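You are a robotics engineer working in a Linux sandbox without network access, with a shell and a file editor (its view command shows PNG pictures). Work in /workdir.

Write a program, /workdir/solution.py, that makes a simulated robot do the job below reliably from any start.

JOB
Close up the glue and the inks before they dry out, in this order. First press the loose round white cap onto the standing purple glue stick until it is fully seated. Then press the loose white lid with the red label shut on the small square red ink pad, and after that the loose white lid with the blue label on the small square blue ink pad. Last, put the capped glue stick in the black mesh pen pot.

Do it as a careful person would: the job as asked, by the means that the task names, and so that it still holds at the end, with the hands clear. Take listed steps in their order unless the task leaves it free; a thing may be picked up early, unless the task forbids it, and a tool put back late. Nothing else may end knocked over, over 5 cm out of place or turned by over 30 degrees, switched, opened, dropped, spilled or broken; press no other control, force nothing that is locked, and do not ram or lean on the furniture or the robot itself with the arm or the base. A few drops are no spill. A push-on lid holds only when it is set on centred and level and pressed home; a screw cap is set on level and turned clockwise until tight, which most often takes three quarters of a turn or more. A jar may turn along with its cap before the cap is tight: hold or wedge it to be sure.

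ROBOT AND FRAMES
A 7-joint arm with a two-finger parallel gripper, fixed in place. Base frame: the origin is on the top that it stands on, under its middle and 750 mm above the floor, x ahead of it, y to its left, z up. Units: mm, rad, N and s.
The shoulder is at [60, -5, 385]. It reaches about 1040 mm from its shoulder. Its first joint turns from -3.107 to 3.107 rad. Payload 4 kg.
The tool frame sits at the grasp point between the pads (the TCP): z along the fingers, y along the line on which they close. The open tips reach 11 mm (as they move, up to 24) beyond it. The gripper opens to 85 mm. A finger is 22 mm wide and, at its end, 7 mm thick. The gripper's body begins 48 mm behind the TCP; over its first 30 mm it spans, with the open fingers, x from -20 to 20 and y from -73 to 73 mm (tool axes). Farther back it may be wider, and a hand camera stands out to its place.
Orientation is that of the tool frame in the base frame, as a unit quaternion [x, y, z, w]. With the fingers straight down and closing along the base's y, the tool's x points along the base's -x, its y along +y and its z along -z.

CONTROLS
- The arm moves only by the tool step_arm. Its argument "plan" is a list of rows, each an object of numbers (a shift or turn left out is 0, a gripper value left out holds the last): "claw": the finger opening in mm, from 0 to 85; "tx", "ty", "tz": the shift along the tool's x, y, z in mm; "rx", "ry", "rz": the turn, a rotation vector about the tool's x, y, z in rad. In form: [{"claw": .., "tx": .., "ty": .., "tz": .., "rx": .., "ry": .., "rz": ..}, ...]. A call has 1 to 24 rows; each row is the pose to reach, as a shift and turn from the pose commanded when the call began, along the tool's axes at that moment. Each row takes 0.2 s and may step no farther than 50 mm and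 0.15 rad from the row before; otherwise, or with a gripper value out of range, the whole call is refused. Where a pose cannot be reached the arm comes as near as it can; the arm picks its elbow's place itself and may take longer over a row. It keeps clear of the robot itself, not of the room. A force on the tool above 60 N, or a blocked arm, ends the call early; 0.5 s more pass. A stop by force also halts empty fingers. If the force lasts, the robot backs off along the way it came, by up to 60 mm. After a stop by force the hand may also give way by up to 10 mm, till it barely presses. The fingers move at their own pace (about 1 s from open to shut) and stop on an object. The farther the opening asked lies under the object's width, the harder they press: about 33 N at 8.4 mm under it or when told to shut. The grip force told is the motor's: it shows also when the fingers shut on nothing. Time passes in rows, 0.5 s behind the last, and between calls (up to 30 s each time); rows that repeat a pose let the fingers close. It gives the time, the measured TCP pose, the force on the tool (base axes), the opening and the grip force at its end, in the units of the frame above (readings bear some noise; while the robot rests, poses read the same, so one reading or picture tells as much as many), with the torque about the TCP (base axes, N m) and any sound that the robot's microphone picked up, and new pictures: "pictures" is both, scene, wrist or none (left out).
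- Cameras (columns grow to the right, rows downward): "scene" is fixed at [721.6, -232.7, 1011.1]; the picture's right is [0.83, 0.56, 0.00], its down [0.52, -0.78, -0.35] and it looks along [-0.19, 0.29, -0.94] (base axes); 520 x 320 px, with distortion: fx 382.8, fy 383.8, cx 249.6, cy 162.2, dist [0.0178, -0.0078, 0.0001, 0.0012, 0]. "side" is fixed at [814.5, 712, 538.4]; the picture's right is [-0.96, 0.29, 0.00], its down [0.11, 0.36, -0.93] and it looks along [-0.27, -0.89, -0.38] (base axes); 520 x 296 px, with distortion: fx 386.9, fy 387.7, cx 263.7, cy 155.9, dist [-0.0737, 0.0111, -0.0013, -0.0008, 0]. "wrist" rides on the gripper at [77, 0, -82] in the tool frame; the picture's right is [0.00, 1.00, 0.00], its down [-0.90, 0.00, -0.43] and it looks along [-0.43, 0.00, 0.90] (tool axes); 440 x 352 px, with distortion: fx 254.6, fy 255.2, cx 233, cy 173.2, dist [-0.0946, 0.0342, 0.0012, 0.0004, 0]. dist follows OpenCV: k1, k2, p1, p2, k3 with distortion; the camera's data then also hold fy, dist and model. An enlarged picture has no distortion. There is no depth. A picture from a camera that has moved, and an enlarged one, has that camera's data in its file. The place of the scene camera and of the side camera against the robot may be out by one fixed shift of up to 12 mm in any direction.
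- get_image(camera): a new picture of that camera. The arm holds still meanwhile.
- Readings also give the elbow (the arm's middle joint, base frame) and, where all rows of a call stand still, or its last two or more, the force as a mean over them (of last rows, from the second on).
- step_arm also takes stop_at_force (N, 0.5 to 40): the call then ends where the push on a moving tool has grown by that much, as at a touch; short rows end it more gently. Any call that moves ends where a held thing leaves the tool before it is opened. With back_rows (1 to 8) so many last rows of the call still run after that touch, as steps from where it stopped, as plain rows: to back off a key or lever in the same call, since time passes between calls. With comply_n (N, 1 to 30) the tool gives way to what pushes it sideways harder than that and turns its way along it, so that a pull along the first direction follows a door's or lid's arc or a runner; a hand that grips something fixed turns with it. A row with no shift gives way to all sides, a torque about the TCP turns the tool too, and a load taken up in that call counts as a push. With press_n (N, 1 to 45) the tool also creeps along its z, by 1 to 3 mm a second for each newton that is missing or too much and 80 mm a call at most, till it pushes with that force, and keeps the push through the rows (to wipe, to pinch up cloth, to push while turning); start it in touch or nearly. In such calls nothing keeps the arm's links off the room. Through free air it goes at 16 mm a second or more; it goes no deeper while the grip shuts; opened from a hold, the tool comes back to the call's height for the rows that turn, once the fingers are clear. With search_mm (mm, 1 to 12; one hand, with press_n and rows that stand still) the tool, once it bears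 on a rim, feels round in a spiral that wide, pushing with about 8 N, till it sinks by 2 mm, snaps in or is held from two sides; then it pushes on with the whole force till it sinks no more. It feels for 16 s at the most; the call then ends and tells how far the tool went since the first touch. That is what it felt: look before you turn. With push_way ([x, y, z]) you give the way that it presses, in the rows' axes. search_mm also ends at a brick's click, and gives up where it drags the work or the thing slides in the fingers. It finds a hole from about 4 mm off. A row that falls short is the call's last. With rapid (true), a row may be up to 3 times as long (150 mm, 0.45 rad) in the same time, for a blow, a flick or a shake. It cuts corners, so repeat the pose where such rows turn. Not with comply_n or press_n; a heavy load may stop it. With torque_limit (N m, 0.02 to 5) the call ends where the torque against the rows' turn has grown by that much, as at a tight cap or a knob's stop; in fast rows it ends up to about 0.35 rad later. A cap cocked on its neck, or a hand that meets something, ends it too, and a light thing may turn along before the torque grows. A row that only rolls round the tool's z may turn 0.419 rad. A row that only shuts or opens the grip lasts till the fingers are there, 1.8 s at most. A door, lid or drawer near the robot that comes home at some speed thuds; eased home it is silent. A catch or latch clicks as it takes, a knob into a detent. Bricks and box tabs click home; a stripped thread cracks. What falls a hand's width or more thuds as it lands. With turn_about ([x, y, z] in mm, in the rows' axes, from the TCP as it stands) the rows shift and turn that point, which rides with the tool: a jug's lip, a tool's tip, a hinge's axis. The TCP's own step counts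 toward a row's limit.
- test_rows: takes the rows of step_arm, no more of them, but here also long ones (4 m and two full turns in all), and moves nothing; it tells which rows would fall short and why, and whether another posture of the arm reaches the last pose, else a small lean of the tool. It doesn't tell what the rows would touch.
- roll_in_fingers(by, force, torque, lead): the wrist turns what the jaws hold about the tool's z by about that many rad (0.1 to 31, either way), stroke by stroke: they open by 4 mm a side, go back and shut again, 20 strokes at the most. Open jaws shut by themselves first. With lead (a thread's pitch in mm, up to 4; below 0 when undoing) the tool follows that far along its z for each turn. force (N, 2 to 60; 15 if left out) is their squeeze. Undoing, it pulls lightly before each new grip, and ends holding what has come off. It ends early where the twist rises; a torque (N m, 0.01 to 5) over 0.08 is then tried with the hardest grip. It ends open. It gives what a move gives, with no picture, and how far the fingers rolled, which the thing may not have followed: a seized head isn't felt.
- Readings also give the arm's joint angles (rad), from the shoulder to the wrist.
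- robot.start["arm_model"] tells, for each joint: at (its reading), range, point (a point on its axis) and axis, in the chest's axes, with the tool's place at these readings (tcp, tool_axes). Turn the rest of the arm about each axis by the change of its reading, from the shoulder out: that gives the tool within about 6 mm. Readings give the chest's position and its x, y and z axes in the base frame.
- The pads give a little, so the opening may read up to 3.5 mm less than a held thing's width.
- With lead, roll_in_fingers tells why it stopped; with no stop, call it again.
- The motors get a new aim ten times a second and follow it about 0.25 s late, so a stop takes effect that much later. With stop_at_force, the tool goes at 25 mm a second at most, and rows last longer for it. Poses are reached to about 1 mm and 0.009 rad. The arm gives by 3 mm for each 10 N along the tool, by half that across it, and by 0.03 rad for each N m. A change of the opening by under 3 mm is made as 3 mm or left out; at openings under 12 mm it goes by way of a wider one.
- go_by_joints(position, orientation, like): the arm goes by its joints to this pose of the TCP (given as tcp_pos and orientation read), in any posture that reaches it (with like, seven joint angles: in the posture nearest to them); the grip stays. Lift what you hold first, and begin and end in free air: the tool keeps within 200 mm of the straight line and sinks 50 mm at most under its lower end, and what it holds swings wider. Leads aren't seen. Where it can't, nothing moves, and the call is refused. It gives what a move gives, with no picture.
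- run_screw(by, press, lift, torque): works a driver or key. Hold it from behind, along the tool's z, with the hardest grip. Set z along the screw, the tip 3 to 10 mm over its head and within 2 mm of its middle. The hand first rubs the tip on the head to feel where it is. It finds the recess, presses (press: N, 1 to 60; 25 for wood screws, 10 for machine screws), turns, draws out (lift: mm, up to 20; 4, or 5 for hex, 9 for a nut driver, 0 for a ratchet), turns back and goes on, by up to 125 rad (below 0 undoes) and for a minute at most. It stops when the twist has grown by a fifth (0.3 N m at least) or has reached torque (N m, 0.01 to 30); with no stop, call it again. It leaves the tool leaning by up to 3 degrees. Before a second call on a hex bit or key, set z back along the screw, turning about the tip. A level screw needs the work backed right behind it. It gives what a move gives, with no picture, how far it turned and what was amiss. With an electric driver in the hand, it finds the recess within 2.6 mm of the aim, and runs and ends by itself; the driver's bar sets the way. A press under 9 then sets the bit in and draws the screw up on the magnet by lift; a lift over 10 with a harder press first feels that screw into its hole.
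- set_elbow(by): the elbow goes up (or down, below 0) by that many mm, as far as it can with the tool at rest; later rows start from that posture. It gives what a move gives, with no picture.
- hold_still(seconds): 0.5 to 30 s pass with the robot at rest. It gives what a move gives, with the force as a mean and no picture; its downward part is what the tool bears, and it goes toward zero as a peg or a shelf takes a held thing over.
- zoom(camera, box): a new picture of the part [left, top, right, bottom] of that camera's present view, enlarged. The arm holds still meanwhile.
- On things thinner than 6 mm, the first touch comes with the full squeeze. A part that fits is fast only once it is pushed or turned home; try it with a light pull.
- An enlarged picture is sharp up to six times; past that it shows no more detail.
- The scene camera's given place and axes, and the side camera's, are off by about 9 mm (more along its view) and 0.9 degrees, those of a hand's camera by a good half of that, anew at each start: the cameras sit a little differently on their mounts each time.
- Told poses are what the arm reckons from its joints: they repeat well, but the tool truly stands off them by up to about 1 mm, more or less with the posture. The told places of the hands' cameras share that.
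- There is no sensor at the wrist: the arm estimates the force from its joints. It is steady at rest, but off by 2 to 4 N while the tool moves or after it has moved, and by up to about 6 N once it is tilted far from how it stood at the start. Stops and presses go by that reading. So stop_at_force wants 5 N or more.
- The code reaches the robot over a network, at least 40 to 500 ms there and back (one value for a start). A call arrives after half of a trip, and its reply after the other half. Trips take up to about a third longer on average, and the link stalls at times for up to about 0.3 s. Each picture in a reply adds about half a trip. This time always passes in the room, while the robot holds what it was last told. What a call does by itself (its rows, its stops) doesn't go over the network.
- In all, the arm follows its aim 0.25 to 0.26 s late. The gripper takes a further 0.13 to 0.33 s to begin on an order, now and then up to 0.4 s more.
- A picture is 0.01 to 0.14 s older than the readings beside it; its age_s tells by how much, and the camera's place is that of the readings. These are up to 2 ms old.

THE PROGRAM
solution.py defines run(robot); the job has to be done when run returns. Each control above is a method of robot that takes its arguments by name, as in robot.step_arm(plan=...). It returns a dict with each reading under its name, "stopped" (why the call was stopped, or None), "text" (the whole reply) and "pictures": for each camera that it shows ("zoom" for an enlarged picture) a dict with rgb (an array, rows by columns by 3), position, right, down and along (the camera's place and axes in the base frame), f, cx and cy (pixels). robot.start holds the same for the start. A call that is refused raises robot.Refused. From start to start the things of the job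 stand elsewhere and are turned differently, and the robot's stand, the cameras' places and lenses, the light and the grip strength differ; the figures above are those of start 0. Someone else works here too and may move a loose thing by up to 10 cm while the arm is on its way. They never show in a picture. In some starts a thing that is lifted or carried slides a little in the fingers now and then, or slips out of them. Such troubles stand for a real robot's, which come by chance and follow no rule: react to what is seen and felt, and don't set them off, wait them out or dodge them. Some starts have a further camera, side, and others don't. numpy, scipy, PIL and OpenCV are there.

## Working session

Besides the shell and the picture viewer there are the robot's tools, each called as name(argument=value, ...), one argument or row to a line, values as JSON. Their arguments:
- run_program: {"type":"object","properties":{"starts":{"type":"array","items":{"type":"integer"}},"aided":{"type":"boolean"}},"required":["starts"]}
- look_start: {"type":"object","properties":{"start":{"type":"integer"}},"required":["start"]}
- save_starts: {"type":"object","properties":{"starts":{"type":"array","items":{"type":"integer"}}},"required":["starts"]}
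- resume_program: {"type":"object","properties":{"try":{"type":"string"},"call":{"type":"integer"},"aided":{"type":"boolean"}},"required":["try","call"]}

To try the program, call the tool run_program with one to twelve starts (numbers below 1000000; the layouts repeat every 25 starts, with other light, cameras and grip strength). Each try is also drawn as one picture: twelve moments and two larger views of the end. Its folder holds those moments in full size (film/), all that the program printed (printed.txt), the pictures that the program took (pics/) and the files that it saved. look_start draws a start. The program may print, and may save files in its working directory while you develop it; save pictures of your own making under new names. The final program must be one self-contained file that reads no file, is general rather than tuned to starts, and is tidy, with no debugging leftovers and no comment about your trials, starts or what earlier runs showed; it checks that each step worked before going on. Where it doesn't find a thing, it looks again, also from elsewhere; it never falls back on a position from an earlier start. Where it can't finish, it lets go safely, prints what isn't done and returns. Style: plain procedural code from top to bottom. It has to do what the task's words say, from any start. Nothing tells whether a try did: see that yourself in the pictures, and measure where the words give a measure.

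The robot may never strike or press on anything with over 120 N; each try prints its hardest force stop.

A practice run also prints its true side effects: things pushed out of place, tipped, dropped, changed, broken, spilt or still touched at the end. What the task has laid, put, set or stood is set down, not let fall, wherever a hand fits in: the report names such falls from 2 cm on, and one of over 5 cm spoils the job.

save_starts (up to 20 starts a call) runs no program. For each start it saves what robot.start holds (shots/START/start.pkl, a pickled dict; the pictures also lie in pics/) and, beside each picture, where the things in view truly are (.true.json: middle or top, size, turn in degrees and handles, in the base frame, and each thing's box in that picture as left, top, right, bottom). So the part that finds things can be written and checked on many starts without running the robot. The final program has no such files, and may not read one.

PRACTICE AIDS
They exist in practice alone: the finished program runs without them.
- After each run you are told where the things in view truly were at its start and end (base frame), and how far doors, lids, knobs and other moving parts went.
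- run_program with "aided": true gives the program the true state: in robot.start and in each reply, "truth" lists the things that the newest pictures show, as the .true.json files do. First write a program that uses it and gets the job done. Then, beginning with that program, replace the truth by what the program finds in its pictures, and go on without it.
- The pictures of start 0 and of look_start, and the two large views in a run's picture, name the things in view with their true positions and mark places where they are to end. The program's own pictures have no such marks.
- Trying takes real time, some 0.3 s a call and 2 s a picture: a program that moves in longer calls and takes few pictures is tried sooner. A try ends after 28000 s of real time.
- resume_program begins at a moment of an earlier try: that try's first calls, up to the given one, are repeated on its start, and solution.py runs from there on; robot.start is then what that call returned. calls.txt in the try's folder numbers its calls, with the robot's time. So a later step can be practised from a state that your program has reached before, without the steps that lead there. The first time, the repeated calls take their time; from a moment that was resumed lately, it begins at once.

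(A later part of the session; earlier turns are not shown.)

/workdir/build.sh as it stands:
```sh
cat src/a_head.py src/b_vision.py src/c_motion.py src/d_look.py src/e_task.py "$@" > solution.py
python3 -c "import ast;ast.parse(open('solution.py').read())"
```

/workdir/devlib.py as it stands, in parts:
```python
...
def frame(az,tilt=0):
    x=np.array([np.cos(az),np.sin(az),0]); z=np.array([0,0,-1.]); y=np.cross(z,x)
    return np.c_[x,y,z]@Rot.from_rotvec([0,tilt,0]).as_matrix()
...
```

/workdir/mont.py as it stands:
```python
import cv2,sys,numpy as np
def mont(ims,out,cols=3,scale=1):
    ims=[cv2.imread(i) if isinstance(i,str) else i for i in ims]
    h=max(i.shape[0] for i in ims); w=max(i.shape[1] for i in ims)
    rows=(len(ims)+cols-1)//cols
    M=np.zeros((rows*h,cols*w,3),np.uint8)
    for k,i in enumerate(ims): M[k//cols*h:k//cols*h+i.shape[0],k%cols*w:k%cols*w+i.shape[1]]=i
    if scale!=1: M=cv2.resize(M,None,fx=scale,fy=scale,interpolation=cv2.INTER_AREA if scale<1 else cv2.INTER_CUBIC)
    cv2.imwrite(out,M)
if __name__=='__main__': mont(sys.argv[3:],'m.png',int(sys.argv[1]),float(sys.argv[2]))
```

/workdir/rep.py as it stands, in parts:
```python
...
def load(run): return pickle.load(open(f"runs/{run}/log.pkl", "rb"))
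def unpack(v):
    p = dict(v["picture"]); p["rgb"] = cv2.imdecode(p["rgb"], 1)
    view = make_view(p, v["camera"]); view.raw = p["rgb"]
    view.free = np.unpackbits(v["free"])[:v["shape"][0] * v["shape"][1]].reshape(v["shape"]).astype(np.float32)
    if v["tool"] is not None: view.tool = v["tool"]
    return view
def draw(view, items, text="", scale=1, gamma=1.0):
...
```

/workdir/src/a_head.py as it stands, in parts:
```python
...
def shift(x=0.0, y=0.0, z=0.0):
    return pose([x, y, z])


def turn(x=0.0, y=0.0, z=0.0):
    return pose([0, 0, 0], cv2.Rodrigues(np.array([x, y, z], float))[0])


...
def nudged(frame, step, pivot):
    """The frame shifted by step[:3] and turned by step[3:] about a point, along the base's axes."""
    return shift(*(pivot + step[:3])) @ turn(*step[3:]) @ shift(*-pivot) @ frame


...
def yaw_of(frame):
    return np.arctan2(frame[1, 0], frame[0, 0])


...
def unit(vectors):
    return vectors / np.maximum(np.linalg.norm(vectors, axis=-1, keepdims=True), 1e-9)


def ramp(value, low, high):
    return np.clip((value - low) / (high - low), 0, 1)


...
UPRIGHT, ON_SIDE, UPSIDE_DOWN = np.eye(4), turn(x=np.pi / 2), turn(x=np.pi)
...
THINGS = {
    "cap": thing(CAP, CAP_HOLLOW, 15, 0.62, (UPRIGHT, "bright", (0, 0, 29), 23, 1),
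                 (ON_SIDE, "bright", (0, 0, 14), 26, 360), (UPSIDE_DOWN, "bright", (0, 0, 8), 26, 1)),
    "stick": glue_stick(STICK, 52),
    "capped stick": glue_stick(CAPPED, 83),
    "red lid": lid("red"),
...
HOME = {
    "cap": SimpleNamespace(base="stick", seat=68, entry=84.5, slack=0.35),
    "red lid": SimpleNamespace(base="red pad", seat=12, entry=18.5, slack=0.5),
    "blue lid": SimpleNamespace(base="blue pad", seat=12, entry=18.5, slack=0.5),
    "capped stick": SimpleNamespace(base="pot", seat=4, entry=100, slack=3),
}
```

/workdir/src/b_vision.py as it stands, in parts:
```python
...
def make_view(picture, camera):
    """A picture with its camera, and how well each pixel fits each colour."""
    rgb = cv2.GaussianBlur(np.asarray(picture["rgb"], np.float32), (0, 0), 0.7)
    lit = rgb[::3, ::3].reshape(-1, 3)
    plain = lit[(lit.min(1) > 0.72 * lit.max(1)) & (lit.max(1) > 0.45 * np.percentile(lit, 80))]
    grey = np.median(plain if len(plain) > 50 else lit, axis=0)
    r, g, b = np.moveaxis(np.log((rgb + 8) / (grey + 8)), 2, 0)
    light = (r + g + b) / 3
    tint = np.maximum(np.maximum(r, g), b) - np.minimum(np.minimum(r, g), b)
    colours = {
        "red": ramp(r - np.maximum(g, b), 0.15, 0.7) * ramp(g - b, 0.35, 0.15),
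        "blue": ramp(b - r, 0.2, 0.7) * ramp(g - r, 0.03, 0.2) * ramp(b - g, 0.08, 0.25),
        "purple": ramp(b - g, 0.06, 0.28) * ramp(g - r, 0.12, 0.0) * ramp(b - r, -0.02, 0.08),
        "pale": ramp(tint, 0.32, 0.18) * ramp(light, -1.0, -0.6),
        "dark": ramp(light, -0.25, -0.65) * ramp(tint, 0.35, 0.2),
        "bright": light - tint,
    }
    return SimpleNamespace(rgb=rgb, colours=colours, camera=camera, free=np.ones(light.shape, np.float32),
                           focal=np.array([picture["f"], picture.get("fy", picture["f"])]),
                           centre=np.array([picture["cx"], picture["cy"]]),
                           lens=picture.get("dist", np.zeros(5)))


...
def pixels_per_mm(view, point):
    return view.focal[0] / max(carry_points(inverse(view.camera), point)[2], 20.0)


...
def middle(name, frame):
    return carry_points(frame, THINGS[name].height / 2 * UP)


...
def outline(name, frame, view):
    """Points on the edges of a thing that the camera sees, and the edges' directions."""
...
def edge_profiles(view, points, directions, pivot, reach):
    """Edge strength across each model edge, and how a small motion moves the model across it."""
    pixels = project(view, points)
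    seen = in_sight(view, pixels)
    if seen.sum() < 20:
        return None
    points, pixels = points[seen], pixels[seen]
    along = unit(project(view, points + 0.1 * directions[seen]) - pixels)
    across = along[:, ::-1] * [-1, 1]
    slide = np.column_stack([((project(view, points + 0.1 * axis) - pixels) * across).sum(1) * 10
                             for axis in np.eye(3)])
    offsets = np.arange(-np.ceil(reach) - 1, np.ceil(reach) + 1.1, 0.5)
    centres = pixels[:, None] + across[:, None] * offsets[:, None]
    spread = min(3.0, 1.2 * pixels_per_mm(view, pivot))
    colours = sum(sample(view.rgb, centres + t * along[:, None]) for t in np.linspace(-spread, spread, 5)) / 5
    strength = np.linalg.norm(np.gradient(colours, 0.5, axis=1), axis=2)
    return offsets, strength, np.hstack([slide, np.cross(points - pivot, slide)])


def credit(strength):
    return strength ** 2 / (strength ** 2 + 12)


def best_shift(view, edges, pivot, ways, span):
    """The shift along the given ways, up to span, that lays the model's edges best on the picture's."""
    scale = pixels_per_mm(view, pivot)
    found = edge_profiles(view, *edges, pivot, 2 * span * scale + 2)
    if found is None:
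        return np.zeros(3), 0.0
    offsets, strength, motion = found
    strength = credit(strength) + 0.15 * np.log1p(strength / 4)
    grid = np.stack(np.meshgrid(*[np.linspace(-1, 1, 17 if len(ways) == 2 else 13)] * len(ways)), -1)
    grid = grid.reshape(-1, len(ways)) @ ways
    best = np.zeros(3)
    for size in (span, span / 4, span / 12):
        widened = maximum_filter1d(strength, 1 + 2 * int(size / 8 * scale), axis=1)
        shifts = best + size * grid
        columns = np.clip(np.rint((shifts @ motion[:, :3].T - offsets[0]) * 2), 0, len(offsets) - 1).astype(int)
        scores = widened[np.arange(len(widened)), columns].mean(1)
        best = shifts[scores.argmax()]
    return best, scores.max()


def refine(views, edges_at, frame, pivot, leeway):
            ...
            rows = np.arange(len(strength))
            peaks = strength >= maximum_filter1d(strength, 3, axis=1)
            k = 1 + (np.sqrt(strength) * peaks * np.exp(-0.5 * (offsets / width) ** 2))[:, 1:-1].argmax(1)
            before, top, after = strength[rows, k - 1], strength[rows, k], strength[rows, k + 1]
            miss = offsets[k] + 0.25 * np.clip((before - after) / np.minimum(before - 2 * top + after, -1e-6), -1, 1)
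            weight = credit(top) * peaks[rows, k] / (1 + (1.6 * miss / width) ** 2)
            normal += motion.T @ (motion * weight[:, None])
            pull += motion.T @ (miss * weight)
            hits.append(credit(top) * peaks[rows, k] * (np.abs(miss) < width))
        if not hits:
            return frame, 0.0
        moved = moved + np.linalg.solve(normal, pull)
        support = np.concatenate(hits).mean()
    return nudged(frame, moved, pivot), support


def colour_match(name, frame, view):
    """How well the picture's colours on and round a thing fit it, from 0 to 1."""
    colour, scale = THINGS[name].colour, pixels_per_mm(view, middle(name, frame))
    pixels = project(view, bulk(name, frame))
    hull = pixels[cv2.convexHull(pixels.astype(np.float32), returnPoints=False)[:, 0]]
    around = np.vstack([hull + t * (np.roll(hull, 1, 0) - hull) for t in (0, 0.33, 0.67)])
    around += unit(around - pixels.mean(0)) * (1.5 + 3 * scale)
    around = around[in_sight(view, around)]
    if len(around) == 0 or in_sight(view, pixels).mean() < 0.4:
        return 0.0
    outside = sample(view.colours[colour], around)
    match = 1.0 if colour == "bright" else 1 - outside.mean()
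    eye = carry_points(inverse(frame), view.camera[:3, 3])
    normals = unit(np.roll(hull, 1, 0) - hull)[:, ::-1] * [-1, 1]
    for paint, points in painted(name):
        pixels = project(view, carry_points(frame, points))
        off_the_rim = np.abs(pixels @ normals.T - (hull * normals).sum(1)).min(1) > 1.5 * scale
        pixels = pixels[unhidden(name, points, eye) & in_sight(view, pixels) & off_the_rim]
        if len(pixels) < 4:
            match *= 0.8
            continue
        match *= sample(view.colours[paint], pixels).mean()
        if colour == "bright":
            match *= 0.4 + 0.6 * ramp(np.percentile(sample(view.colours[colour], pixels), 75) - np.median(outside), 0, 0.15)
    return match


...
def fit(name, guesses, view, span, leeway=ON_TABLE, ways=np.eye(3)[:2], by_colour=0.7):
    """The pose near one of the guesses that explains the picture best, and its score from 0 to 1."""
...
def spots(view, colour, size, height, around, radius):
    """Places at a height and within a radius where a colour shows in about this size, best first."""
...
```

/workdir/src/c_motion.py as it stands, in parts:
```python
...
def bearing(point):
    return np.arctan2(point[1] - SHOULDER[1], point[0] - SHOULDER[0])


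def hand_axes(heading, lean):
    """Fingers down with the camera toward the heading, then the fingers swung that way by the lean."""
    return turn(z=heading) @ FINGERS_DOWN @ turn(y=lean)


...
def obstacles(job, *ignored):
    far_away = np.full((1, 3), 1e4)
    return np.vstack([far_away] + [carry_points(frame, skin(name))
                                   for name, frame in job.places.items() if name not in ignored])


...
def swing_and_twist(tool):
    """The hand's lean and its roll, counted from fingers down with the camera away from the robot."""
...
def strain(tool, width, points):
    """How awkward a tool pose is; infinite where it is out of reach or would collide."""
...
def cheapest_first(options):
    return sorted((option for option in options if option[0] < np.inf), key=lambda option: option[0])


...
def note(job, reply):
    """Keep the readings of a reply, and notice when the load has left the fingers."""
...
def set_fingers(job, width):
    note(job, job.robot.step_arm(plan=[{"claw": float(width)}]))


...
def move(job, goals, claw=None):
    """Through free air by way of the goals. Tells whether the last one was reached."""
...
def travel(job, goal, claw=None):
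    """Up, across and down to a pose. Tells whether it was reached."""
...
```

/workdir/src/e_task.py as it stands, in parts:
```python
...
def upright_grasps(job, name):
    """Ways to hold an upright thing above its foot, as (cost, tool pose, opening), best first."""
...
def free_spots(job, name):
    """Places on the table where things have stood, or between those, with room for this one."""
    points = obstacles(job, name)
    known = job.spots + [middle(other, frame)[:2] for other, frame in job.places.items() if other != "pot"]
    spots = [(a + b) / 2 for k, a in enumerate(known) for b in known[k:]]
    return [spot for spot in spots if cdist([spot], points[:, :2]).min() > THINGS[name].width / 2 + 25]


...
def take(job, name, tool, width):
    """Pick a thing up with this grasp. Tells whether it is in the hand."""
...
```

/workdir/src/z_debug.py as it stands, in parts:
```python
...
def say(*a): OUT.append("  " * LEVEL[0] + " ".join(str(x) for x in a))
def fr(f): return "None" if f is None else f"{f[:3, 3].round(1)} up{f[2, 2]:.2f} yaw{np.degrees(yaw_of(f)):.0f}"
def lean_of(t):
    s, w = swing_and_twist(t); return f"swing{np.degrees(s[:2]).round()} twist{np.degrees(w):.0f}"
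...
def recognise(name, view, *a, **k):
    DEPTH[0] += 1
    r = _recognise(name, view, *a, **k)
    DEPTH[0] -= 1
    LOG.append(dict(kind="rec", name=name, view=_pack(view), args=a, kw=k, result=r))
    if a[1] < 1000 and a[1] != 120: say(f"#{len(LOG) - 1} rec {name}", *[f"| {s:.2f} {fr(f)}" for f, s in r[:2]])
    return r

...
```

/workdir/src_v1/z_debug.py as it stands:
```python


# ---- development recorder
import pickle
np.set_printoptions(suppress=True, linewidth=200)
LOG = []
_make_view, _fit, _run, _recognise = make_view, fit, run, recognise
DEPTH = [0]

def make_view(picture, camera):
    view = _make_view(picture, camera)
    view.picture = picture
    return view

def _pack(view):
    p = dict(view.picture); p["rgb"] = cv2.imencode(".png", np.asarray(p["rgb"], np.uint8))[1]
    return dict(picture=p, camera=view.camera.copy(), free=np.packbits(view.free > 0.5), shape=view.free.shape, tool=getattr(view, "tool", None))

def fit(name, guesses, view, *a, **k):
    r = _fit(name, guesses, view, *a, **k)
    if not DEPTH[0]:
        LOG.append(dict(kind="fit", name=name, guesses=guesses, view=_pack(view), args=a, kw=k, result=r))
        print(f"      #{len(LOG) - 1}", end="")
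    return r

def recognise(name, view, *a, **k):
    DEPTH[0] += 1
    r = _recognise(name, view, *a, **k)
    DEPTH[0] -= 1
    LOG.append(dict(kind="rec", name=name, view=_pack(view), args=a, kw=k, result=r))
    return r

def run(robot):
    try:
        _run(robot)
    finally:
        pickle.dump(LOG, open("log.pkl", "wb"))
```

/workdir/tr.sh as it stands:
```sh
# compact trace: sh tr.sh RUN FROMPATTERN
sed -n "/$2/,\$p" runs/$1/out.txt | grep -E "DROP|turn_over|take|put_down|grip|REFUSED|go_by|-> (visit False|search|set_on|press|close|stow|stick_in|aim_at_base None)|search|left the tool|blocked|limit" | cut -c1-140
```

```bash
cd /workdir && cp -r src src_v2 && python3 - <<'E'
import re
p='src/b_vision.py'; s=open(p).read()
s=s.replace('''        "bright": light - tint,
''','''        "bright": light - tint,
        "dim": -light - tint,
''')
s=s.replace('''    """Edge strength across each model edge, and how a small motion moves the model across it."""''','''    """Edge strength across each model edge, how a small motion moves the model across it, and its share of the outline."""''')
s=s.replace('''    return offsets, strength, np.hstack([slide, np.cross(points - pivot, slide)])
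''','''    crowding = np.exp(-cdist(pixels, pixels, "sqeuclidean") / (2.5 * pixels_per_mm(view, pivot)) ** 2).sum(1)
    return offsets, strength, np.hstack([slide, np.cross(points - pivot, slide)]), 1 / crowding
''')
s=s.replace('''    offsets, strength, motion = found
    strength = credit''','''    offsets, strength, motion, _ = found
    strength = credit''')
s=s.replace('''            offsets, strength, motion = found
''','''            offsets, strength, motion, share = found
''')
s=s.replace('''            hits.append(credit(top) * peaks[rows, k] * (np.abs(miss) < width))
''','''            hits.append([credit(top) * peaks[rows, k] * (np.abs(miss) < width), share])
''')
s=s.replace('''        support = np.concatenate(hits).mean()
''','''        hits, shares = np.hstack(hits)
        support = np.average(hits, weights=shares)
''')
s=s.replace('''        if colour == "bright":
            match *=''','''        if colour == "bright" and frame[2, 2] > -0.75:
            match *=''')
open(p,'w').write(s)
p='src/a_head.py'; s=open(p).read()
s=s.replace('''(ON_SIDE, "bright", (0, 0, 14), 26, 360), (UPSIDE_DOWN, "bright", (0, 0, 8), 26, 1)),''','''(ON_SIDE, "bright", (0, 0, 14), 26, 360),
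                 (UPSIDE_DOWN, "bright", (0, 0, 8), 26, 1), (UPSIDE_DOWN, "dim", (0, 0, 0), 22, 1)),''')
open(p,'w').write(s)
E
cat > ev3.py <<'E'
from rep import *
import glob, collections
from multiprocessing import Pool
def one(run):
    out = []
    try: L = load(run)
    except Exception: return out
    for k, e in enumerate(L):
        if e["kind"] != "fit" or e["view"]["tool"] is None or e["result"][1] < 0.3: continue
        if e["name"] not in THINGS: continue
        grip = e["kw"].get("by_colour") == 0
        v = unpack(e["view"])
        try: f, s = fit(e["name"], e["guesses"], v, *e["args"], **e["kw"])
        except Exception as x: continue
        out.append((e["name"], grip, e["result"][1], s, f[:3, 3], f[2, 2], f"{run}:{k}"))
    return out
runs = [d[5:] for d in sorted(glob.glob("runs/01[458]_*") + glob.glob("runs/02*"))]
with Pool(8) as p: R = sum(p.map(one, runs), [])
pickle.dump(R, open("ev3.pkl", "wb"))
G = collections.defaultdict(list)
for r in R: G[r[0], r[1], int(round(r[5]))].append(r)
for key in sorted(G):
    g = G[key]; g.sort(key=lambda r: r[3])
    print(key, len(g), "med old %.2f new %.2f" % (np.median([r[2] for r in g]), np.median([r[3] for r in g])), " ".join(f"{r[2]:.2f}>{r[3]:.2f}" for r in (g if key[2] < 1 else g[:12])))
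E
nproc; time python3 ev3.py
```

```text
2
('blue lid', False, 1) 48 med old 0.90 new 0.89 0.67>0.67 0.74>0.76 0.78>0.79 0.83>0.83 0.82>0.84 0.83>0.84 0.83>0.84 0.83>0.85 0.84>0.85 0.85>0.86 0.85>0.86 0.86>0.87
('blue lid', True, 1) 12 med old 0.94 new 0.94 0.90>0.89 0.91>0.90 0.92>0.91 0.93>0.93 0.94>0.93 0.95>0.94 0.94>0.94 0.94>0.94 0.94>0.94 0.95>0.95 0.95>0.95 0.96>0.96
('blue pad', False, 1) 40 med old 0.69 new 0.70 0.48>0.48 0.54>0.55 0.54>0.55 0.55>0.56 0.55>0.56 0.55>0.56 0.59>0.61 0.60>0.62 0.63>0.64 0.61>0.64 0.63>0.64 0.62>0.65
('cap', False, -1) 4 med old 0.87 new 0.87 0.39>0.41 0.87>0.86 0.87>0.87 0.91>0.91
('cap', False, 0) 100 med old 0.60 new 0.65 0.32>0.24 0.38>0.25 0.35>0.26 0.39>0.26 0.38>0.26 0.30>0.28 0.31>0.30 0.31>0.31 0.46>0.32 0.40>0.32 0.31>0.32 0.31>0.33 0.33>0.34 0.32>0.35 0.37>0.37 0.61>0.37 0.35>0.37 0.62>0.38 0.39>0.39 0.40>0.41 0.45>0.41 0.41>0.44 0.36>0.44 0.45>0.44 0.59>0.44 0.45>0.45 0.45>0.45 0.45>0.46 0.45>0.46 0.45>0.46 0.38>0.46 0.46>0.46 0.38>0.46 0.46>0.46 0.46>0.46 0.38>0.46 0.46>0.46 0.47>0.47 0.47>0.47 0.49>0.47 0.47>0.47 0.47>0.47 0.48>0.47 0.48>0.50 0.77>0.51 0.39>0.52 0.50>0.58 0.45>0.59 0.50>0.61 0.48>0.64 0.58>0.66 0.59>0.66 0.60>0.66 0.61>0.68 0.69>0.76 0.66>0.77 0.75>0.79 0.79>0.81 0.79>0.81 0.76>0.84 0.83>0.85 0.83>0.85 0.85>0.86 0.84>0.86 0.85>0.86 0.85>0.86 0.85>0.86 0.85>0.86 0.81>0.87 0.85>0.87 0.85>0.87 0.82>0.87 0.85>0.87 0.87>0.90 0.87>0.90 0.86>0.93 0.92>0.94 0.92>0.94 0.92>0.95 0.92>0.95 0.92>0.95 0.92>0.95 0.93>0.96 0.92>0.96 0.92>0.96 0.92>0.96 0.93>0.96 0.93>0.96 0.93>0.96 0.94>0.96 0.94>0.96 0.95>0.96 0.95>0.96 0.94>0.96 0.94>0.96 0.94>0.96 0.95>0.97 0.95>0.97 0.97>0.98 0.97>0.98
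('cap', False, 1) 84 med old 0.88 new 0.89 0.30>0.36 0.49>0.42 0.69>0.72 0.77>0.79 0.82>0.82 0.82>0.82 0.81>0.83 0.83>0.83 0.83>0.84 0.83>0.84 0.83>0.85 0.86>0.85
('cap', True, 0) 3 med old 0.76 new 0.79 0.68>0.70 0.76>0.79 0.91>0.92
('cap', True, 1) 23 med old 0.83 new 0.82 0.71>0.71 0.72>0.72 0.72>0.73 0.78>0.76 0.79>0.77 0.79>0.78 0.79>0.79 0.76>0.79 0.83>0.81 0.82>0.81 0.83>0.82 0.84>0.82
('capped stick', False, 1) 29 med old 0.60 new 0.75 0.49>0.62 0.55>0.63 0.51>0.64 0.49>0.64 0.52>0.65 0.52>0.65 0.52>0.65 0.52>0.65 0.34>0.71 0.35>0.71 0.59>0.72 0.60>0.74
('capped stick', True, 1) 12 med old 0.82 new 0.82 0.53>0.51 0.79>0.75 0.78>0.78 0.78>0.79 0.82>0.80 0.82>0.81 0.82>0.83 0.86>0.85 0.86>0.86 0.88>0.87 0.88>0.88 0.91>0.90
('pot', False, 1) 44 med old 0.56 new 0.61 0.33>0.32 0.45>0.51 0.50>0.52 0.46>0.52 0.51>0.53 0.47>0.53 0.52>0.53 0.49>0.55 0.49>0.55 0.48>0.56 0.53>0.56 0.52>0.57
('red lid', False, -1) 7 med old 0.51 new 0.49 0.33>0.33 0.44>0.45 0.45>0.47 0.51>0.49 0.58>0.60 0.70>0.71 0.71>0.71
('red lid', False, 0) 2 med old 0.43 new 0.45 0.43>0.45 0.43>0.45
('red lid', False, 1) 62 med old 0.89 new 0.89 0.72>0.73 0.74>0.75 0.78>0.78 0.78>0.78 0.78>0.78 0.80>0.79 0.81>0.81 0.80>0.82 0.81>0.83 0.81>0.83 0.82>0.83 0.82>0.84
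('red lid', True, 0) 1 med old 0.72 new 0.74 0.72>0.74
('red lid', True, 1) 12 med old 0.93 new 0.93 0.88>0.86 0.91>0.91 0.91>0.91 0.92>0.91 0.91>0.92 0.91>0.93 0.94>0.94 0.94>0.94 0.95>0.94 0.94>0.95 0.95>0.95 0.96>0.96
('red pad', False, 1) 42 med old 0.71 new 0.71 0.50>0.49 0.53>0.54 0.61>0.59 0.64>0.62 0.61>0.63 0.61>0.64 0.65>0.65 0.64>0.66 0.64>0.66 0.66>0.67 0.67>0.67 0.67>0.69
('stick', False, 1) 64 med old 0.68 new 0.77 0.56>0.58 0.57>0.59 0.57>0.59 0.57>0.65 0.54>0.65 0.57>0.65 0.56>0.65 0.58>0.66 0.59>0.67 0.56>0.67 0.59>0.69 0.61>0.70
real	0m34.360s
user	1m6.657s
sys	0m0.952s
```

```bash
cd /workdir && python3 - <<'E'
import pickle, numpy as np
np.set_printoptions(suppress=True, precision=0)
R=pickle.load(open('ev3.pkl','rb'))
for r in sorted(R,key=lambda r:r[3]):
    if r[0]=='cap' and not r[1] and abs(r[5])<.5 and .49<r[3]<.8: print(f"{r[2]:.2f}>{r[3]:.2f}", r[4], r[6])
E
python3 - <<'E'
import sys; sys.argv=['x']
from rep import *
L=load('022_start6')
e=L[103]; v=unpack(e['view'])
r=recognise('cap',v,*e['args'],**e['kw'])
for f,s in r[:4]: print(s,f[:3,3],f[2,2])
E
```

```text
0.48>0.50 [578. 390.  12.] 022_start6:147
0.77>0.51 [ 909. -200.   12.] 022_start6:442
0.39>0.52 [ 337. -173.   13.] 020_start28:131
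0.50>0.58 [424. -22.  13.] 021_start6:149
0.45>0.59 [609. 295.  13.] 021_start29:106
0.50>0.61 [424. -23.  13.] 021_start6:113
0.48>0.64 [585.  20.  12.] 020_start6:116
0.58>0.66 [423. -22.  13.] 021_start6:137
0.59>0.66 [424. -23.  13.] 021_start6:173
0.60>0.66 [423. -23.  13.] 021_start6:125
0.61>0.68 [424. -22.  13.] 021_start6:161
0.69>0.76 [ 454. -122.   12.] 020_start28:110
0.66>0.77 [ 454. -122.   12.] 020_start28:137
0.75>0.79 [331.  43.  13.] 021_start6:100
0.7114401954088749 [329.73  70.53  28.99] -0.9999999854413618
0.42238796484439134 [467.77 258.48  29.07] -0.9999999814381431
0.4080134128272335 [539.21 225.51  29.  ] -0.9999999918086572
0.40713953640165773 [358.54  68.43  28.97] -0.9999999949662101
```

```bash
cd /workdir && python3 rep.py 4 0.8 021_start6:100,113,137,161 020_start6:116 021_start29:106 020_start28:131,110
```

```text
(no output)
```

View /workdir/m.png

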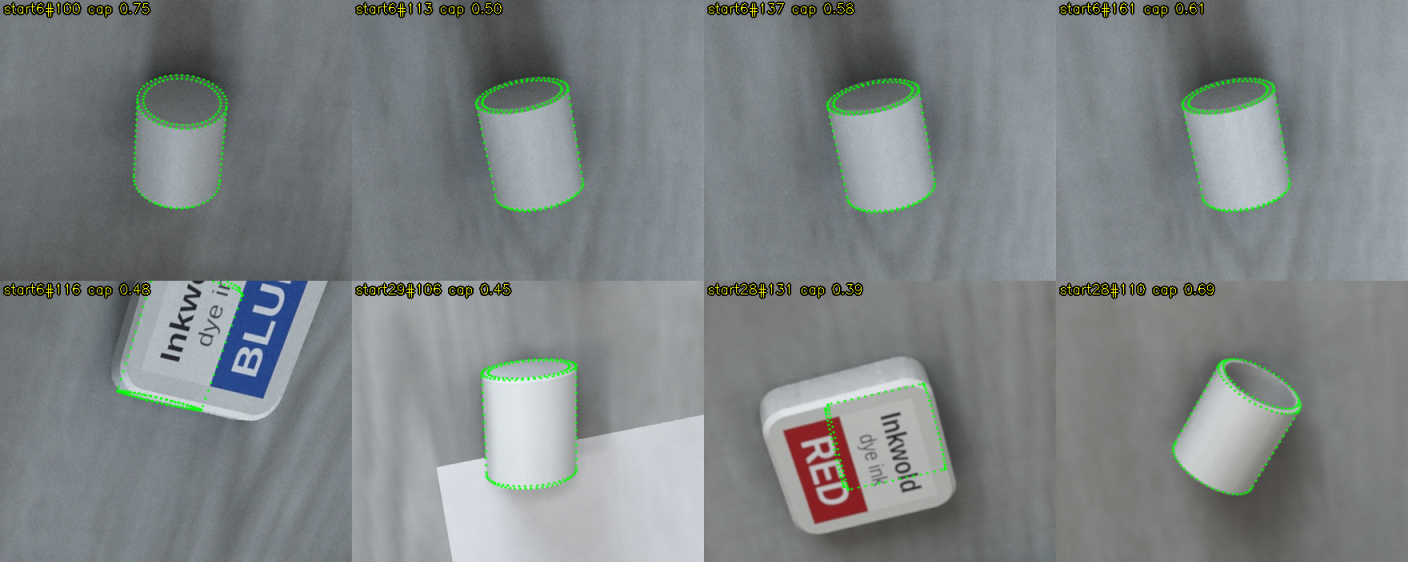

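```bash
cd /workdir && python3 - <<'E'
import sys; sys.argv=['x']
from rep import *
ims=[]
for run,k in [('021_start6',113),('021_start6',137),('021_start29',106),('020_start28',110),('021_start6',100)]:
    e=load(run)[k]; v=unpack(e['view'])
    f,s=fit('cap',e['guesses'],v,*e['args'],**e['kw'])
    g=nudged(f,np.r_[0,0,0,0,0,np.pi],middle('cap',f))
    f2,s2=fit('cap',[g],v,8)
    r=recognise('cap',v,middle('cap',f),40,True)
    print(run,k,'%.2f c%.2f'%(s,colour_match('cap',f,v)),'flip %.2f c%.2f'%(s2,colour_match('cap',f2,v)),'rec %.2f'%r[0][1], r[0][0][:3,2]@f[:3,2])
    ims.append(draw(v,[],gamma=.8)[50:300,100:340])
mont(ims,'m.png',5,1.2)
E
```

```text
021_start6 113 0.61 c1.00 flip 0.96 c1.00 rec 0.95 -0.9999993330761877
021_start6 137 0.66 c1.00 flip 0.96 c1.00 rec 0.95 -0.9999958174275615
021_start29 106 0.59 c1.00 flip 0.96 c1.00 rec 0.95 -0.9999997205711618
020_start28 110 0.76 c1.00 flip 0.86 c1.00 rec 0.87 -0.9999959593891898
021_start6 100 0.79 c1.00 flip 0.90 c1.00 rec 0.90 -0.9999989970667759
```

View /workdir/m.png

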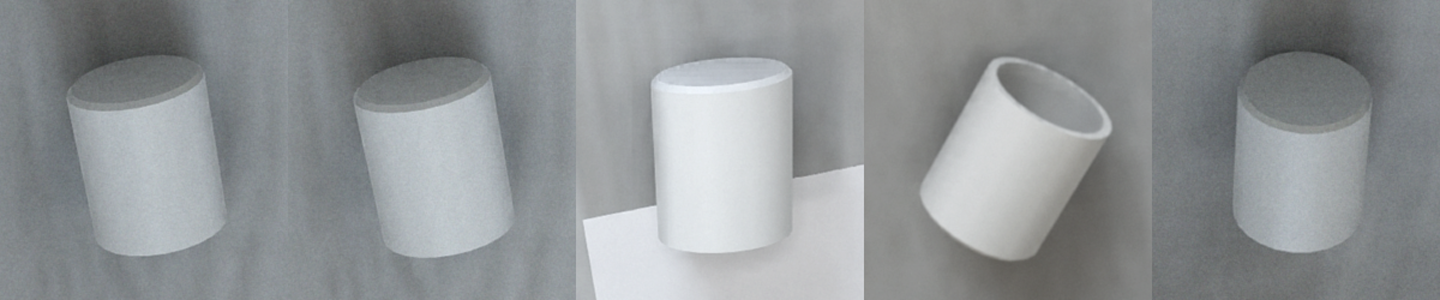

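```bash
cd /workdir && cat > src/y_trouble.py <<'E'

# ---- development: drop things on purpose
PLANS = [
    {"capped stick": [("drop", 0, 40, 115)], "blue lid": [("perch", 9, 3)], "red pad": [("stale",)]},
    {"red lid": [("drop", -25, 85, 75)], "capped stick": [("drop", 0, 35, 115)], "stick": [("stale",)]},
    {"cap": [("perch", 3, 3)], "blue lid": [("perch", 22, 3)], "pot": [("stale",)], "capped stick": [("drop", 20, -15, 115)]},
]
TROUBLE = {}
_carry_home, _aim_at_base, _do_job = carry_home, aim_at_base, do_job
def do_job(job, to_do):
    k = int(np.asarray(job.robot.start["pictures"]["scene"]["rgb"]).sum()) % len(PLANS) if PICK is None else PICK
    TROUBLE.update(PLANS[k]); say("PLAN", k)
    _do_job(job, to_do)
def lose(job):
    say("DROP", job.held, fr(job.tool), lean_of(job.tool))
    held, frame = job.held, job.tool @ job.grip
    set_fingers(job, job.held_width + 25)
    job.places[held] = shift(*middle(held, frame)[:2]) @ turn(z=yaw_of(frame)); job.tumbled.add(held); job.held = None
    note(job, job.robot.hold_still(seconds=0.5))
def aim_at_base(job):
    name = job.held; base = HOME[name].base
    if TROUBLE.get(base):
        TROUBLE[base].pop(0)
        way = unit(np.r_[job.spots[-1] - job.places[base][:2, 3], 0])
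        job.places[base] = shift(*80 * way) @ job.places[base] @ turn(z=0.4); say("DROP stale", base)
    goal = _aim_at_base(job)
    if goal is not None and TROUBLE.get(name) and TROUBLE[name][0][0] == "perch":
        _, off, up = TROUBLE[name].pop(0)
        move(job, [shift(*off * unit(goal[:3, 0] * [1, 1, 0])) @ shift(z=THINGS[base].height - HOME[name].seat + up) @ goal])
        if job.held: lose(job)
        return None
    return goal
def carry_home(job, name):
    if not TROUBLE.get(name) or TROUBLE[name][0][0] != "drop":
        return _carry_home(job, name)
    _, lean0, lean1, z = TROUBLE[name][0]
    def off(o):
        s, w = swing_and_twist(o[1]); return abs(np.degrees(s[1]) - lean0) / 10 + abs(s[0]) * 5 + abs(w) + (o[2] > 60) * 9
    _, tool, width = min(upright_grasps(job, name), key=off)
    if not take(job, name, tool, width):
        return False
    TROUBLE[name].pop(0)
    move(job, [shift(z=190 - job.tool[2, 3]) @ job.tool])
    if not job.held: return False
    pts = obstacles(job)
    opts = [(strain(t, 85, pts) + strain(shift(z=190 - z) @ t, 85, pts) + 9 * ramp(cdist([sp], pts[:, :2]).min(), 90, 40), t) for sp in free_spots(job, name) for h in (-0.6, 0, 0.6)
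            for t in [shift(*sp, z) @ hand_axes(bearing(sp) + h, np.radians(lean1))]]
    turned = cheapest_first(opts)[0][1]
    if travel(job, shift(z=190 - z) @ turned): move(job, [turned])
    if job.held: lose(job)
    return False
E
echo "PICK = 0" > src/w_pick.py; sh build.sh src/z_debug.py src/y_trouble.py src/w_pick.py
```

```text
(no output)
```

run_program(
  starts=[30,32],
)

```text
start 30: the program ran to its end; ended at 531 s after 395 calls; force stops 0; side effects: none; picture: runs/023_start30/film.png
truly, at the start (base frame, mm): purple glue stick middle [864.0, 92.0, 44.0], turned 4.0 degrees; red ink pad middle [571.0, -182.0, 10.0], turned -70.0 degrees; blue ink pad middle [568.0, -79.0, 10.0], turned -114.0 degrees; pen pot middle [820.0, 20.0, 49.0], turned -1.0 degrees; blue ink pad lid middle [440.0, -10.0, 6.0], turned 180.0 degrees
truly, at the end (base frame, mm): purple glue stick middle [866.0, 93.0, 44.0], turned 4.0 degrees; red ink pad middle [571.0, -182.0, 10.0], turned -69.0 degrees; blue ink pad middle [568.0, -79.0, 10.0], turned -114.0 degrees; pen pot middle [820.0, 20.0, 49.0], turned -1.0 degrees
truly, parts that move: stamp case lid turns from 0 (shut) to 178 (open) degrees: -0 at the start, -0 to -0 on the way, -0 at the end; stamping platform lid turns from 0 (shut) to 180 (open) degrees: -0.3 at the start, -0.3 to -0.3 on the way, -0.3 at the end; mister pump head slides from 0 (shut) to 5 (open) mm: -0 at the start, -0 to -0 on the way, -0 at the end; heat tool switch slides from 0 (shut) to 14 (open) mm: 0 at the start, 0 to 0 on the way, 0 at the end; bone punch lever turns from 0 (shut) to 15 (open) degrees: -0 at the start, -0 to -0 on the way, -0 at the end; desk lamp switch slides from 0 (shut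) to 2 (open) mm: -0 at the start, -0 to -0 on the way, -0 at the end; heart punch lever turns from 0 (shut) to 15 (open) degrees: -0 at the start, -0 to -0 on the way, -0 at the end
Not done: shut the blue ink pad; put the glue stick in the pot.

start 32: the program ran to its end; ended at 391 s after 282 calls; force stops 0; side effects: none; picture: runs/023_start32/film.png
truly, at the start (base frame, mm): purple glue stick middle [342.0, -287.0, 44.0], turned -123.0 degrees; red ink pad middle [193.0, -599.0, 10.0], turned -61.0 degrees; blue ink pad middle [164.0, -426.0, 10.0], turned 120.0 degrees; pen pot middle [-2.0, -225.0, 49.0], turned 127.0 degrees; purple glue stick cap middle [100.0, -440.0, 15.0], turned -90.0 degrees; blue ink pad lid middle [10.0, -660.0, 6.0], turned -90.0 degrees
truly, at the end (base frame, mm): purple glue stick middle [-2.0, -224.0, 48.0], turned -106.0 degrees; red ink pad middle [193.0, -599.0, 10.0], turned -61.0 degrees; blue ink pad middle [164.0, -428.0, 10.0], turned 120.0 degrees; pen pot middle [-2.0, -225.0, 49.0], turned 127.0 degrees; purple glue stick cap middle [-2.0, -224.0, 87.0], turned 31.0 degrees; blue ink pad lid middle [164.0, -428.0, 18.0], turned -60.0 degrees; white card scrap middle [283.0, -389.0, 0.0], its own corners [[241.0, -335.0, 0.0], [241.0, -443.0, 0.0], [325.0, -444.0, 0.0], [325.0, -336.0, 0.0]], 100% lying open; stamping platform lid middle [245.0, 40.0, 14.0], turned to -0.3 degrees (shut 0.0, open 180.0)
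truly, parts that move: stamp case lid turns from 0 (shut) to 178 (open) degrees: -0 at the start, -0 to -0 on the way, -0 at the end; stamping platform lid turns from 0 (shut) to 180 (open) degrees: -0.3 at the start, -0.3 to -0.3 on the way, -0.3 at the end
The job is done.
```

```bash
cd /workdir && sh tr.sh 023_start32 DROP | head -70; echo ======; sh tr.sh 023_start30 "close blue" | head -70
```

```text
    DROP stale red pad
     -> aim_at_base None
     -> visit False
    search 
     -> search True
      grip True [-0.47  0.02 -0.02] [0.  0.1 0.3] 50.1
   -> set_on_base True
   -> press_home True
 -> close True
  take blue lid [   8.9 -660.2   23.3] up-1.00 yaw-90 swing[0. 0.] twist-4 w50
   -> take True 50.1
      grip True [-0.06 -0.04 -0.06] [ 0.1  0.2 -0.2] 50.1
    DROP blue lid [ 167.9 -434.    46.8] up-1.00 yaw-59 swing[-0.  0.] twist-17
   -> set_on_base False
   -> visit False
  search 
     -> visit False
     -> visit False
   -> search True
  take blue lid [ 169.7 -436.1   37.5] up-1.00 yaw-59 swing[0. 0.] twist-17 w50
   -> take False 63.9
  take blue lid [ 170.  -436.9   38.1] up-1.00 yaw-58 swing[-2. -5.] twist-18 w50
   -> take True 50.1
      grip True [ 1.31  0.03 -0.84] [ 0.1 -9.8  1. ] 50.1
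      grip True [-0.16 -0.02  0.03] [ 0.1 -0.3  0.1] 50.1
   -> set_on_base True
   -> press_home True
 -> close True
  take capped stick [ 341.3 -288.6   99.5] up-1.00 yaw-46 swing[0. 0.] twist-0 w25
   -> take True 25.2
  DROP capped stick [  55.3 -550.2  116.3] up-0.76 yaw-91 swing[ 0. 40.] twist0
   -> stick_in_pot False
  turn_over capped stick
    take capped stick [  57.5 -485.2   28.4] up-1.00 yaw-91 swing[ 0. -0.] twist1 w24.96
     -> take True 24.9
    put_down [  80.5 -562.1   12.5] up0.00 yaw-151 swing[-0.  0.] twist-32
      grip True [-0.28 -0.01 -0.59] [-0.   0.7 -0.1] 24.9
   -> turn_over True
  turn_over capped stick
    take capped stick [  33.1 -481.5   25. ] up-0.71 yaw-61 swing[24. 38.] twist-32 w24.96
     -> take True 24.3
    put_down [  55.3 -521.5    0. ] up1.00 yaw-121 swing[-38. -24.] twist-58
      grip True [0.14 0.28 0.23] [-0.  -0.1  0.2] 24.3
   -> turn_over True
  take capped stick [  54.7 -524.6  100.7] up-0.98 yaw-91 swing[ -0. -10.] twist-0 w25
   -> take True 24.3
      grip True [ 0.2  -0.3  -0.27] [ 0.4  0.  -0.3] 24.3
   -> set_on_base True
   -> stick_in_pot True
 -> stow_stick True
======
  take blue lid [441.2  -8.8  23.5] up-1.00 yaw-0 swing[0. 0.] twist-1 w50
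   -> take True 50.0
      grip True [-0.09 -0.04  0.07] [-0.   0.   0.1] 50.0
    DROP blue lid [578.5 -82.7  46.8] up-1.00 yaw-24 swing[-0.  0.] twist15
   -> set_on_base False
   -> visit False
  search 
     -> visit False
     -> visit False
     -> visit False
     -> visit False
     -> visit False
     -> visit False
     -> visit False
     -> visit False
     -> visit False
    go_by_joints [-1.644, 0.178, -0.155, 2.203, 0.126, 0.166, -0.113] [  94.1 -461.9  316.2] up-0.83 yaw-86 [  92.5 -458.8  320. ] up-0.83 y
     -> go_by_joints True
     -> visit False
     -> visit False
     -> visit False
     -> visit False
     -> visit False
     -> visit False
     -> visit False
     -> visit False
    go_by_joints [-1.522, 0.543, -0.942, 2.532, -0.867, -0.583, 0.916] [ 331.8 -285.5  220.5] up-0.82 yaw-46 [138.2 453.3 320. ] up-0.83 yaw
     -> go_by_joints True
   -> search False
 -> close False
```

View /workdir/runs/023_start30/film.png

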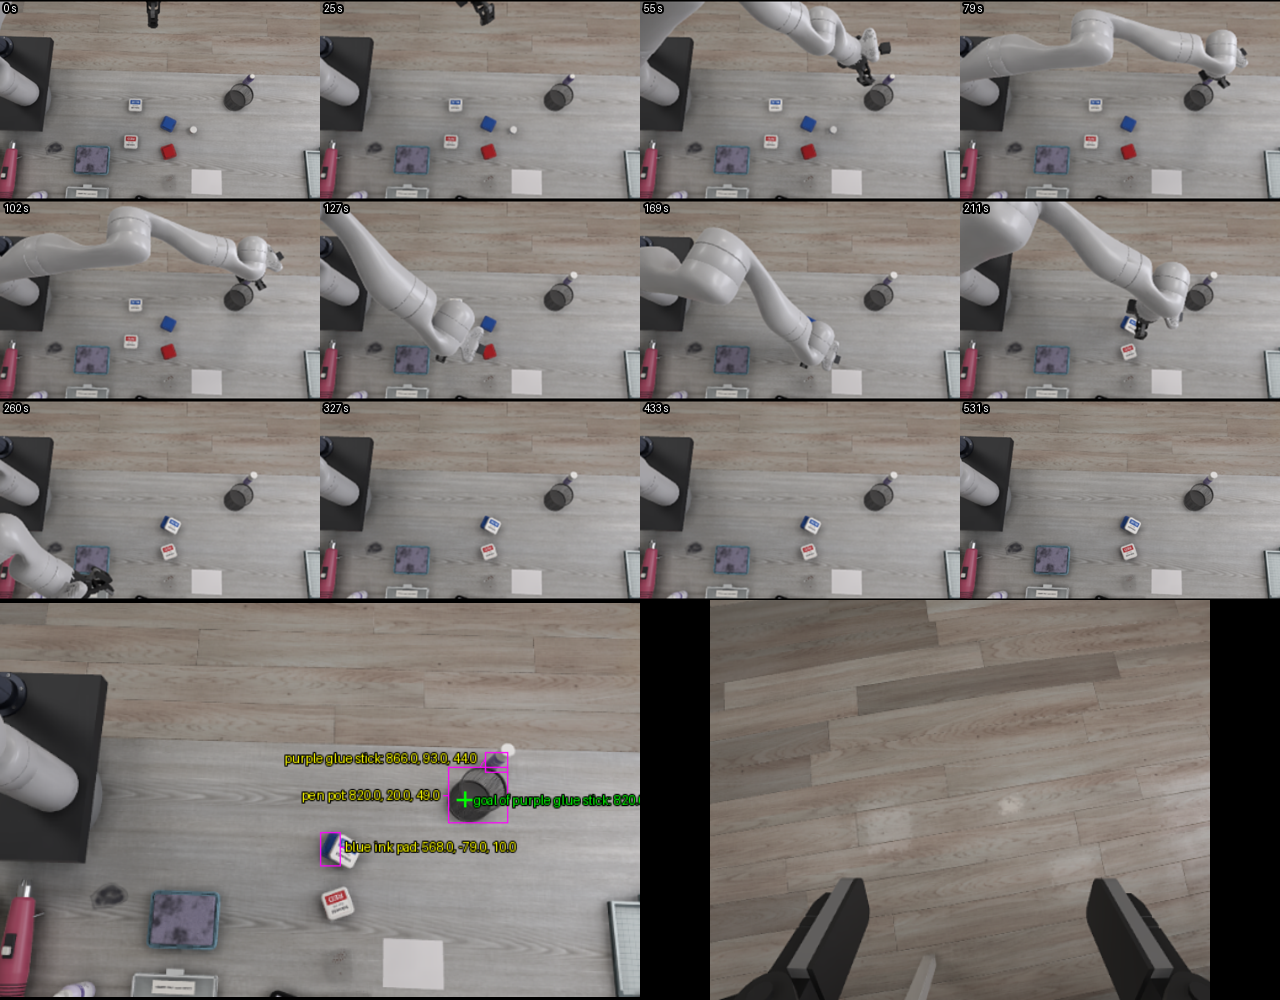

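```bash
cd /workdir && grep -A22 "DROP blue" runs/023_start30/out.txt | cut -c1-150; grep -A14 "DROP stale" runs/023_start32/out.txt | cut -c1-150;  grep -A14 "DROP blue" runs/023_start32/out.txt | cut -c1-150; grep -B1 -A12 "take blue lid . 169" runs/023_start32/out.txt | cut -c1-150
```

```text
    DROP blue lid [578.5 -82.7  46.8] up-1.00 yaw-24 swing[-0.  0.] twist15
    set_aside 
   -> set_on_base False
  visit blue lid
    #147 rec blue lid | 0.33 [ 681.2 -257.8   12. ] up-1.00 yaw-0 | 0.21 [ 543.  -230.8   12. ] up-1.00 yaw0
    #148 fit blue lid W 0.20 c0.80 [ 681.4 -258.4   12. ] up-1.00 yaw-0
    #149 fit blue lid W 0.00 c0.00 [577.4 -82.2   0. ] up1.00 yaw156
    #150 rec blue lid | 0.19 [ 681.4 -256.1   12. ] up-1.00 yaw-0
    #151 fit blue lid W 0.18 c0.24 [576.5 -89.3   0. ] up1.00 yaw156
    #152 fit blue lid W 0.31 c0.24 [576.5 -89.3   0. ] up1.00 yaw156
    #153 rec blue lid
    #154 fit blue lid W 0.29 c0.47 [575.2 -80.8  18. ] up1.00 yaw156
   -> visit False
  search 
    #159 fit blue lid F 0.27 c0.80 [ 291.8 -335.6   12. ] up-1.00 yaw-8
    #160 fit blue lid F 0.00 c0.00 [577.4 -82.2   0. ] up1.00 yaw156
    #161 rec blue lid | 0.30 [ 288.4 -333.6   12. ] up-1.00 yaw-1
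    #162 fit blue lid F 0.31 c0.70 [579.5 -77.5  -0.1] up1.00 yaw-112
    #163 fit blue lid F 0.40 c0.36 [584.8 -79.2   0.1] up1.00 yaw155
    #164 rec blue lid | 0.29 [601.8 -87.8  -0.1] up1.00 yaw152 | 0.26 [580.1 -78.5   0. ] up1.00 yaw-111
    #165 fit blue lid F 0.24 c0.30 [582.6 -84.6  17.9] up1.00 yaw156
    #166 fit blue lid F 0.28 c0.80 [ 594.3 -200.9   12. ] up-1.00 yaw20
    #167 fit blue lid F 0.00 c0.00 [577.4 -82.2   0. ] up1.00 yaw156
    DROP stale red pad
    aim_at_base 
      #96 fit red pad W 0.04 c0.00 [ 147.3 -666.1   -0.4] up1.00 yaw44
      #97 fit red pad W 0.08 c0.00 [ 145.8 -667.9   -0.4] up1.00 yaw52
      #98 rec red pad
     -> aim_at_base None
    visit red pad
      #101 rec red pad
      #102 fit red pad W 0.03 c0.00 [ 157.  -662.3   -0.4] up1.00 yaw44
      #103 fit red pad W 0.07 c0.00 [ 142.7 -665.3   -0.5] up1.00 yaw52
      #104 rec red pad
     -> visit False
    search 
      #109 fit red pad F 0.59 c1.00 [ 188.5 -606.3   -0.2] up1.00 yaw30
      #110 fit red pad F 0.07 c0.00 [ 159.9 -657.3   -0.4] up1.00 yaw52
    DROP blue lid [ 167.9 -434.    46.8] up-1.00 yaw-59 swing[-0.  0.] twist-17
    set_aside 
   -> set_on_base False
  visit blue lid
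    #140 rec blue lid | 0.23 [ 263.4 -368.4   12. ] up-1.00 yaw85
    #141 fit blue lid W 0.33 c0.62 [ 169.4 -434.5    0.1] up1.00 yaw-58
    #142 fit blue lid W 0.39 c0.62 [ 169.4 -434.5    0.1] up1.00 yaw-58
    #143 rec blue lid
    #144 fit blue lid W 0.50 c0.82 [ 169.8 -436.6   15. ] up1.00 yaw-58
   -> visit False
  search 
    #149 fit blue lid F 0.49 c0.74 [ 189.4 -608.4   12. ] up-1.00 yaw29
    #150 fit blue lid F 0.00 c0.00 [ 167.8 -433.9    0. ] up1.00 yaw-59
    #151 rec blue lid | 0.49 [ 189.4 -608.3   12. ] up-1.00 yaw30
    #152 fit blue lid F 0.55 c0.80 [ 378.  -601.3   12. ] up-1.00 yaw72
   -> search True
  take blue lid [ 169.7 -436.1   37.5] up-1.00 yaw-59 swing[0. 0.] twist-17 w50
    #187 fit blue lid W 0.51 c0.89 [ 169.7 -436.    15.5] up1.00 yaw-57
    #188 fit blue lid W 0.53 c0.89 [ 169.7 -436.    15.5] up1.00 yaw-57
    #189 rec blue lid
    #190 fit blue lid W 0.46 c0.81 [ 169.7 -435.9   16.7] up1.00 yaw-59
   -> take False 63.9
  visit blue lid
    #193 rec blue lid | 0.24 [ 375.  -300.6   12. ] up-1.00 yaw51 | 0.22 [ 264.3 -367.6   12. ] up-1.00 yaw85
    #194 fit blue lid W 0.54 c0.83 [ 169.5 -436.    14.6] up1.00 yaw-58
    #195 fit blue lid W 0.58 c0.83 [ 169.5 -436.    14.6] up1.00 yaw-58
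    #196 rec blue lid
    #197 fit blue lid W 0.50 c0.80 [ 169.7 -436.4   14.3] up1.00 yaw-58
   -> visit True
```

```bash
cd /workdir && python3 rep.py 3 1 023_start30:147,154,165 023_start32:101,144,190
```

```text
(no output)
```

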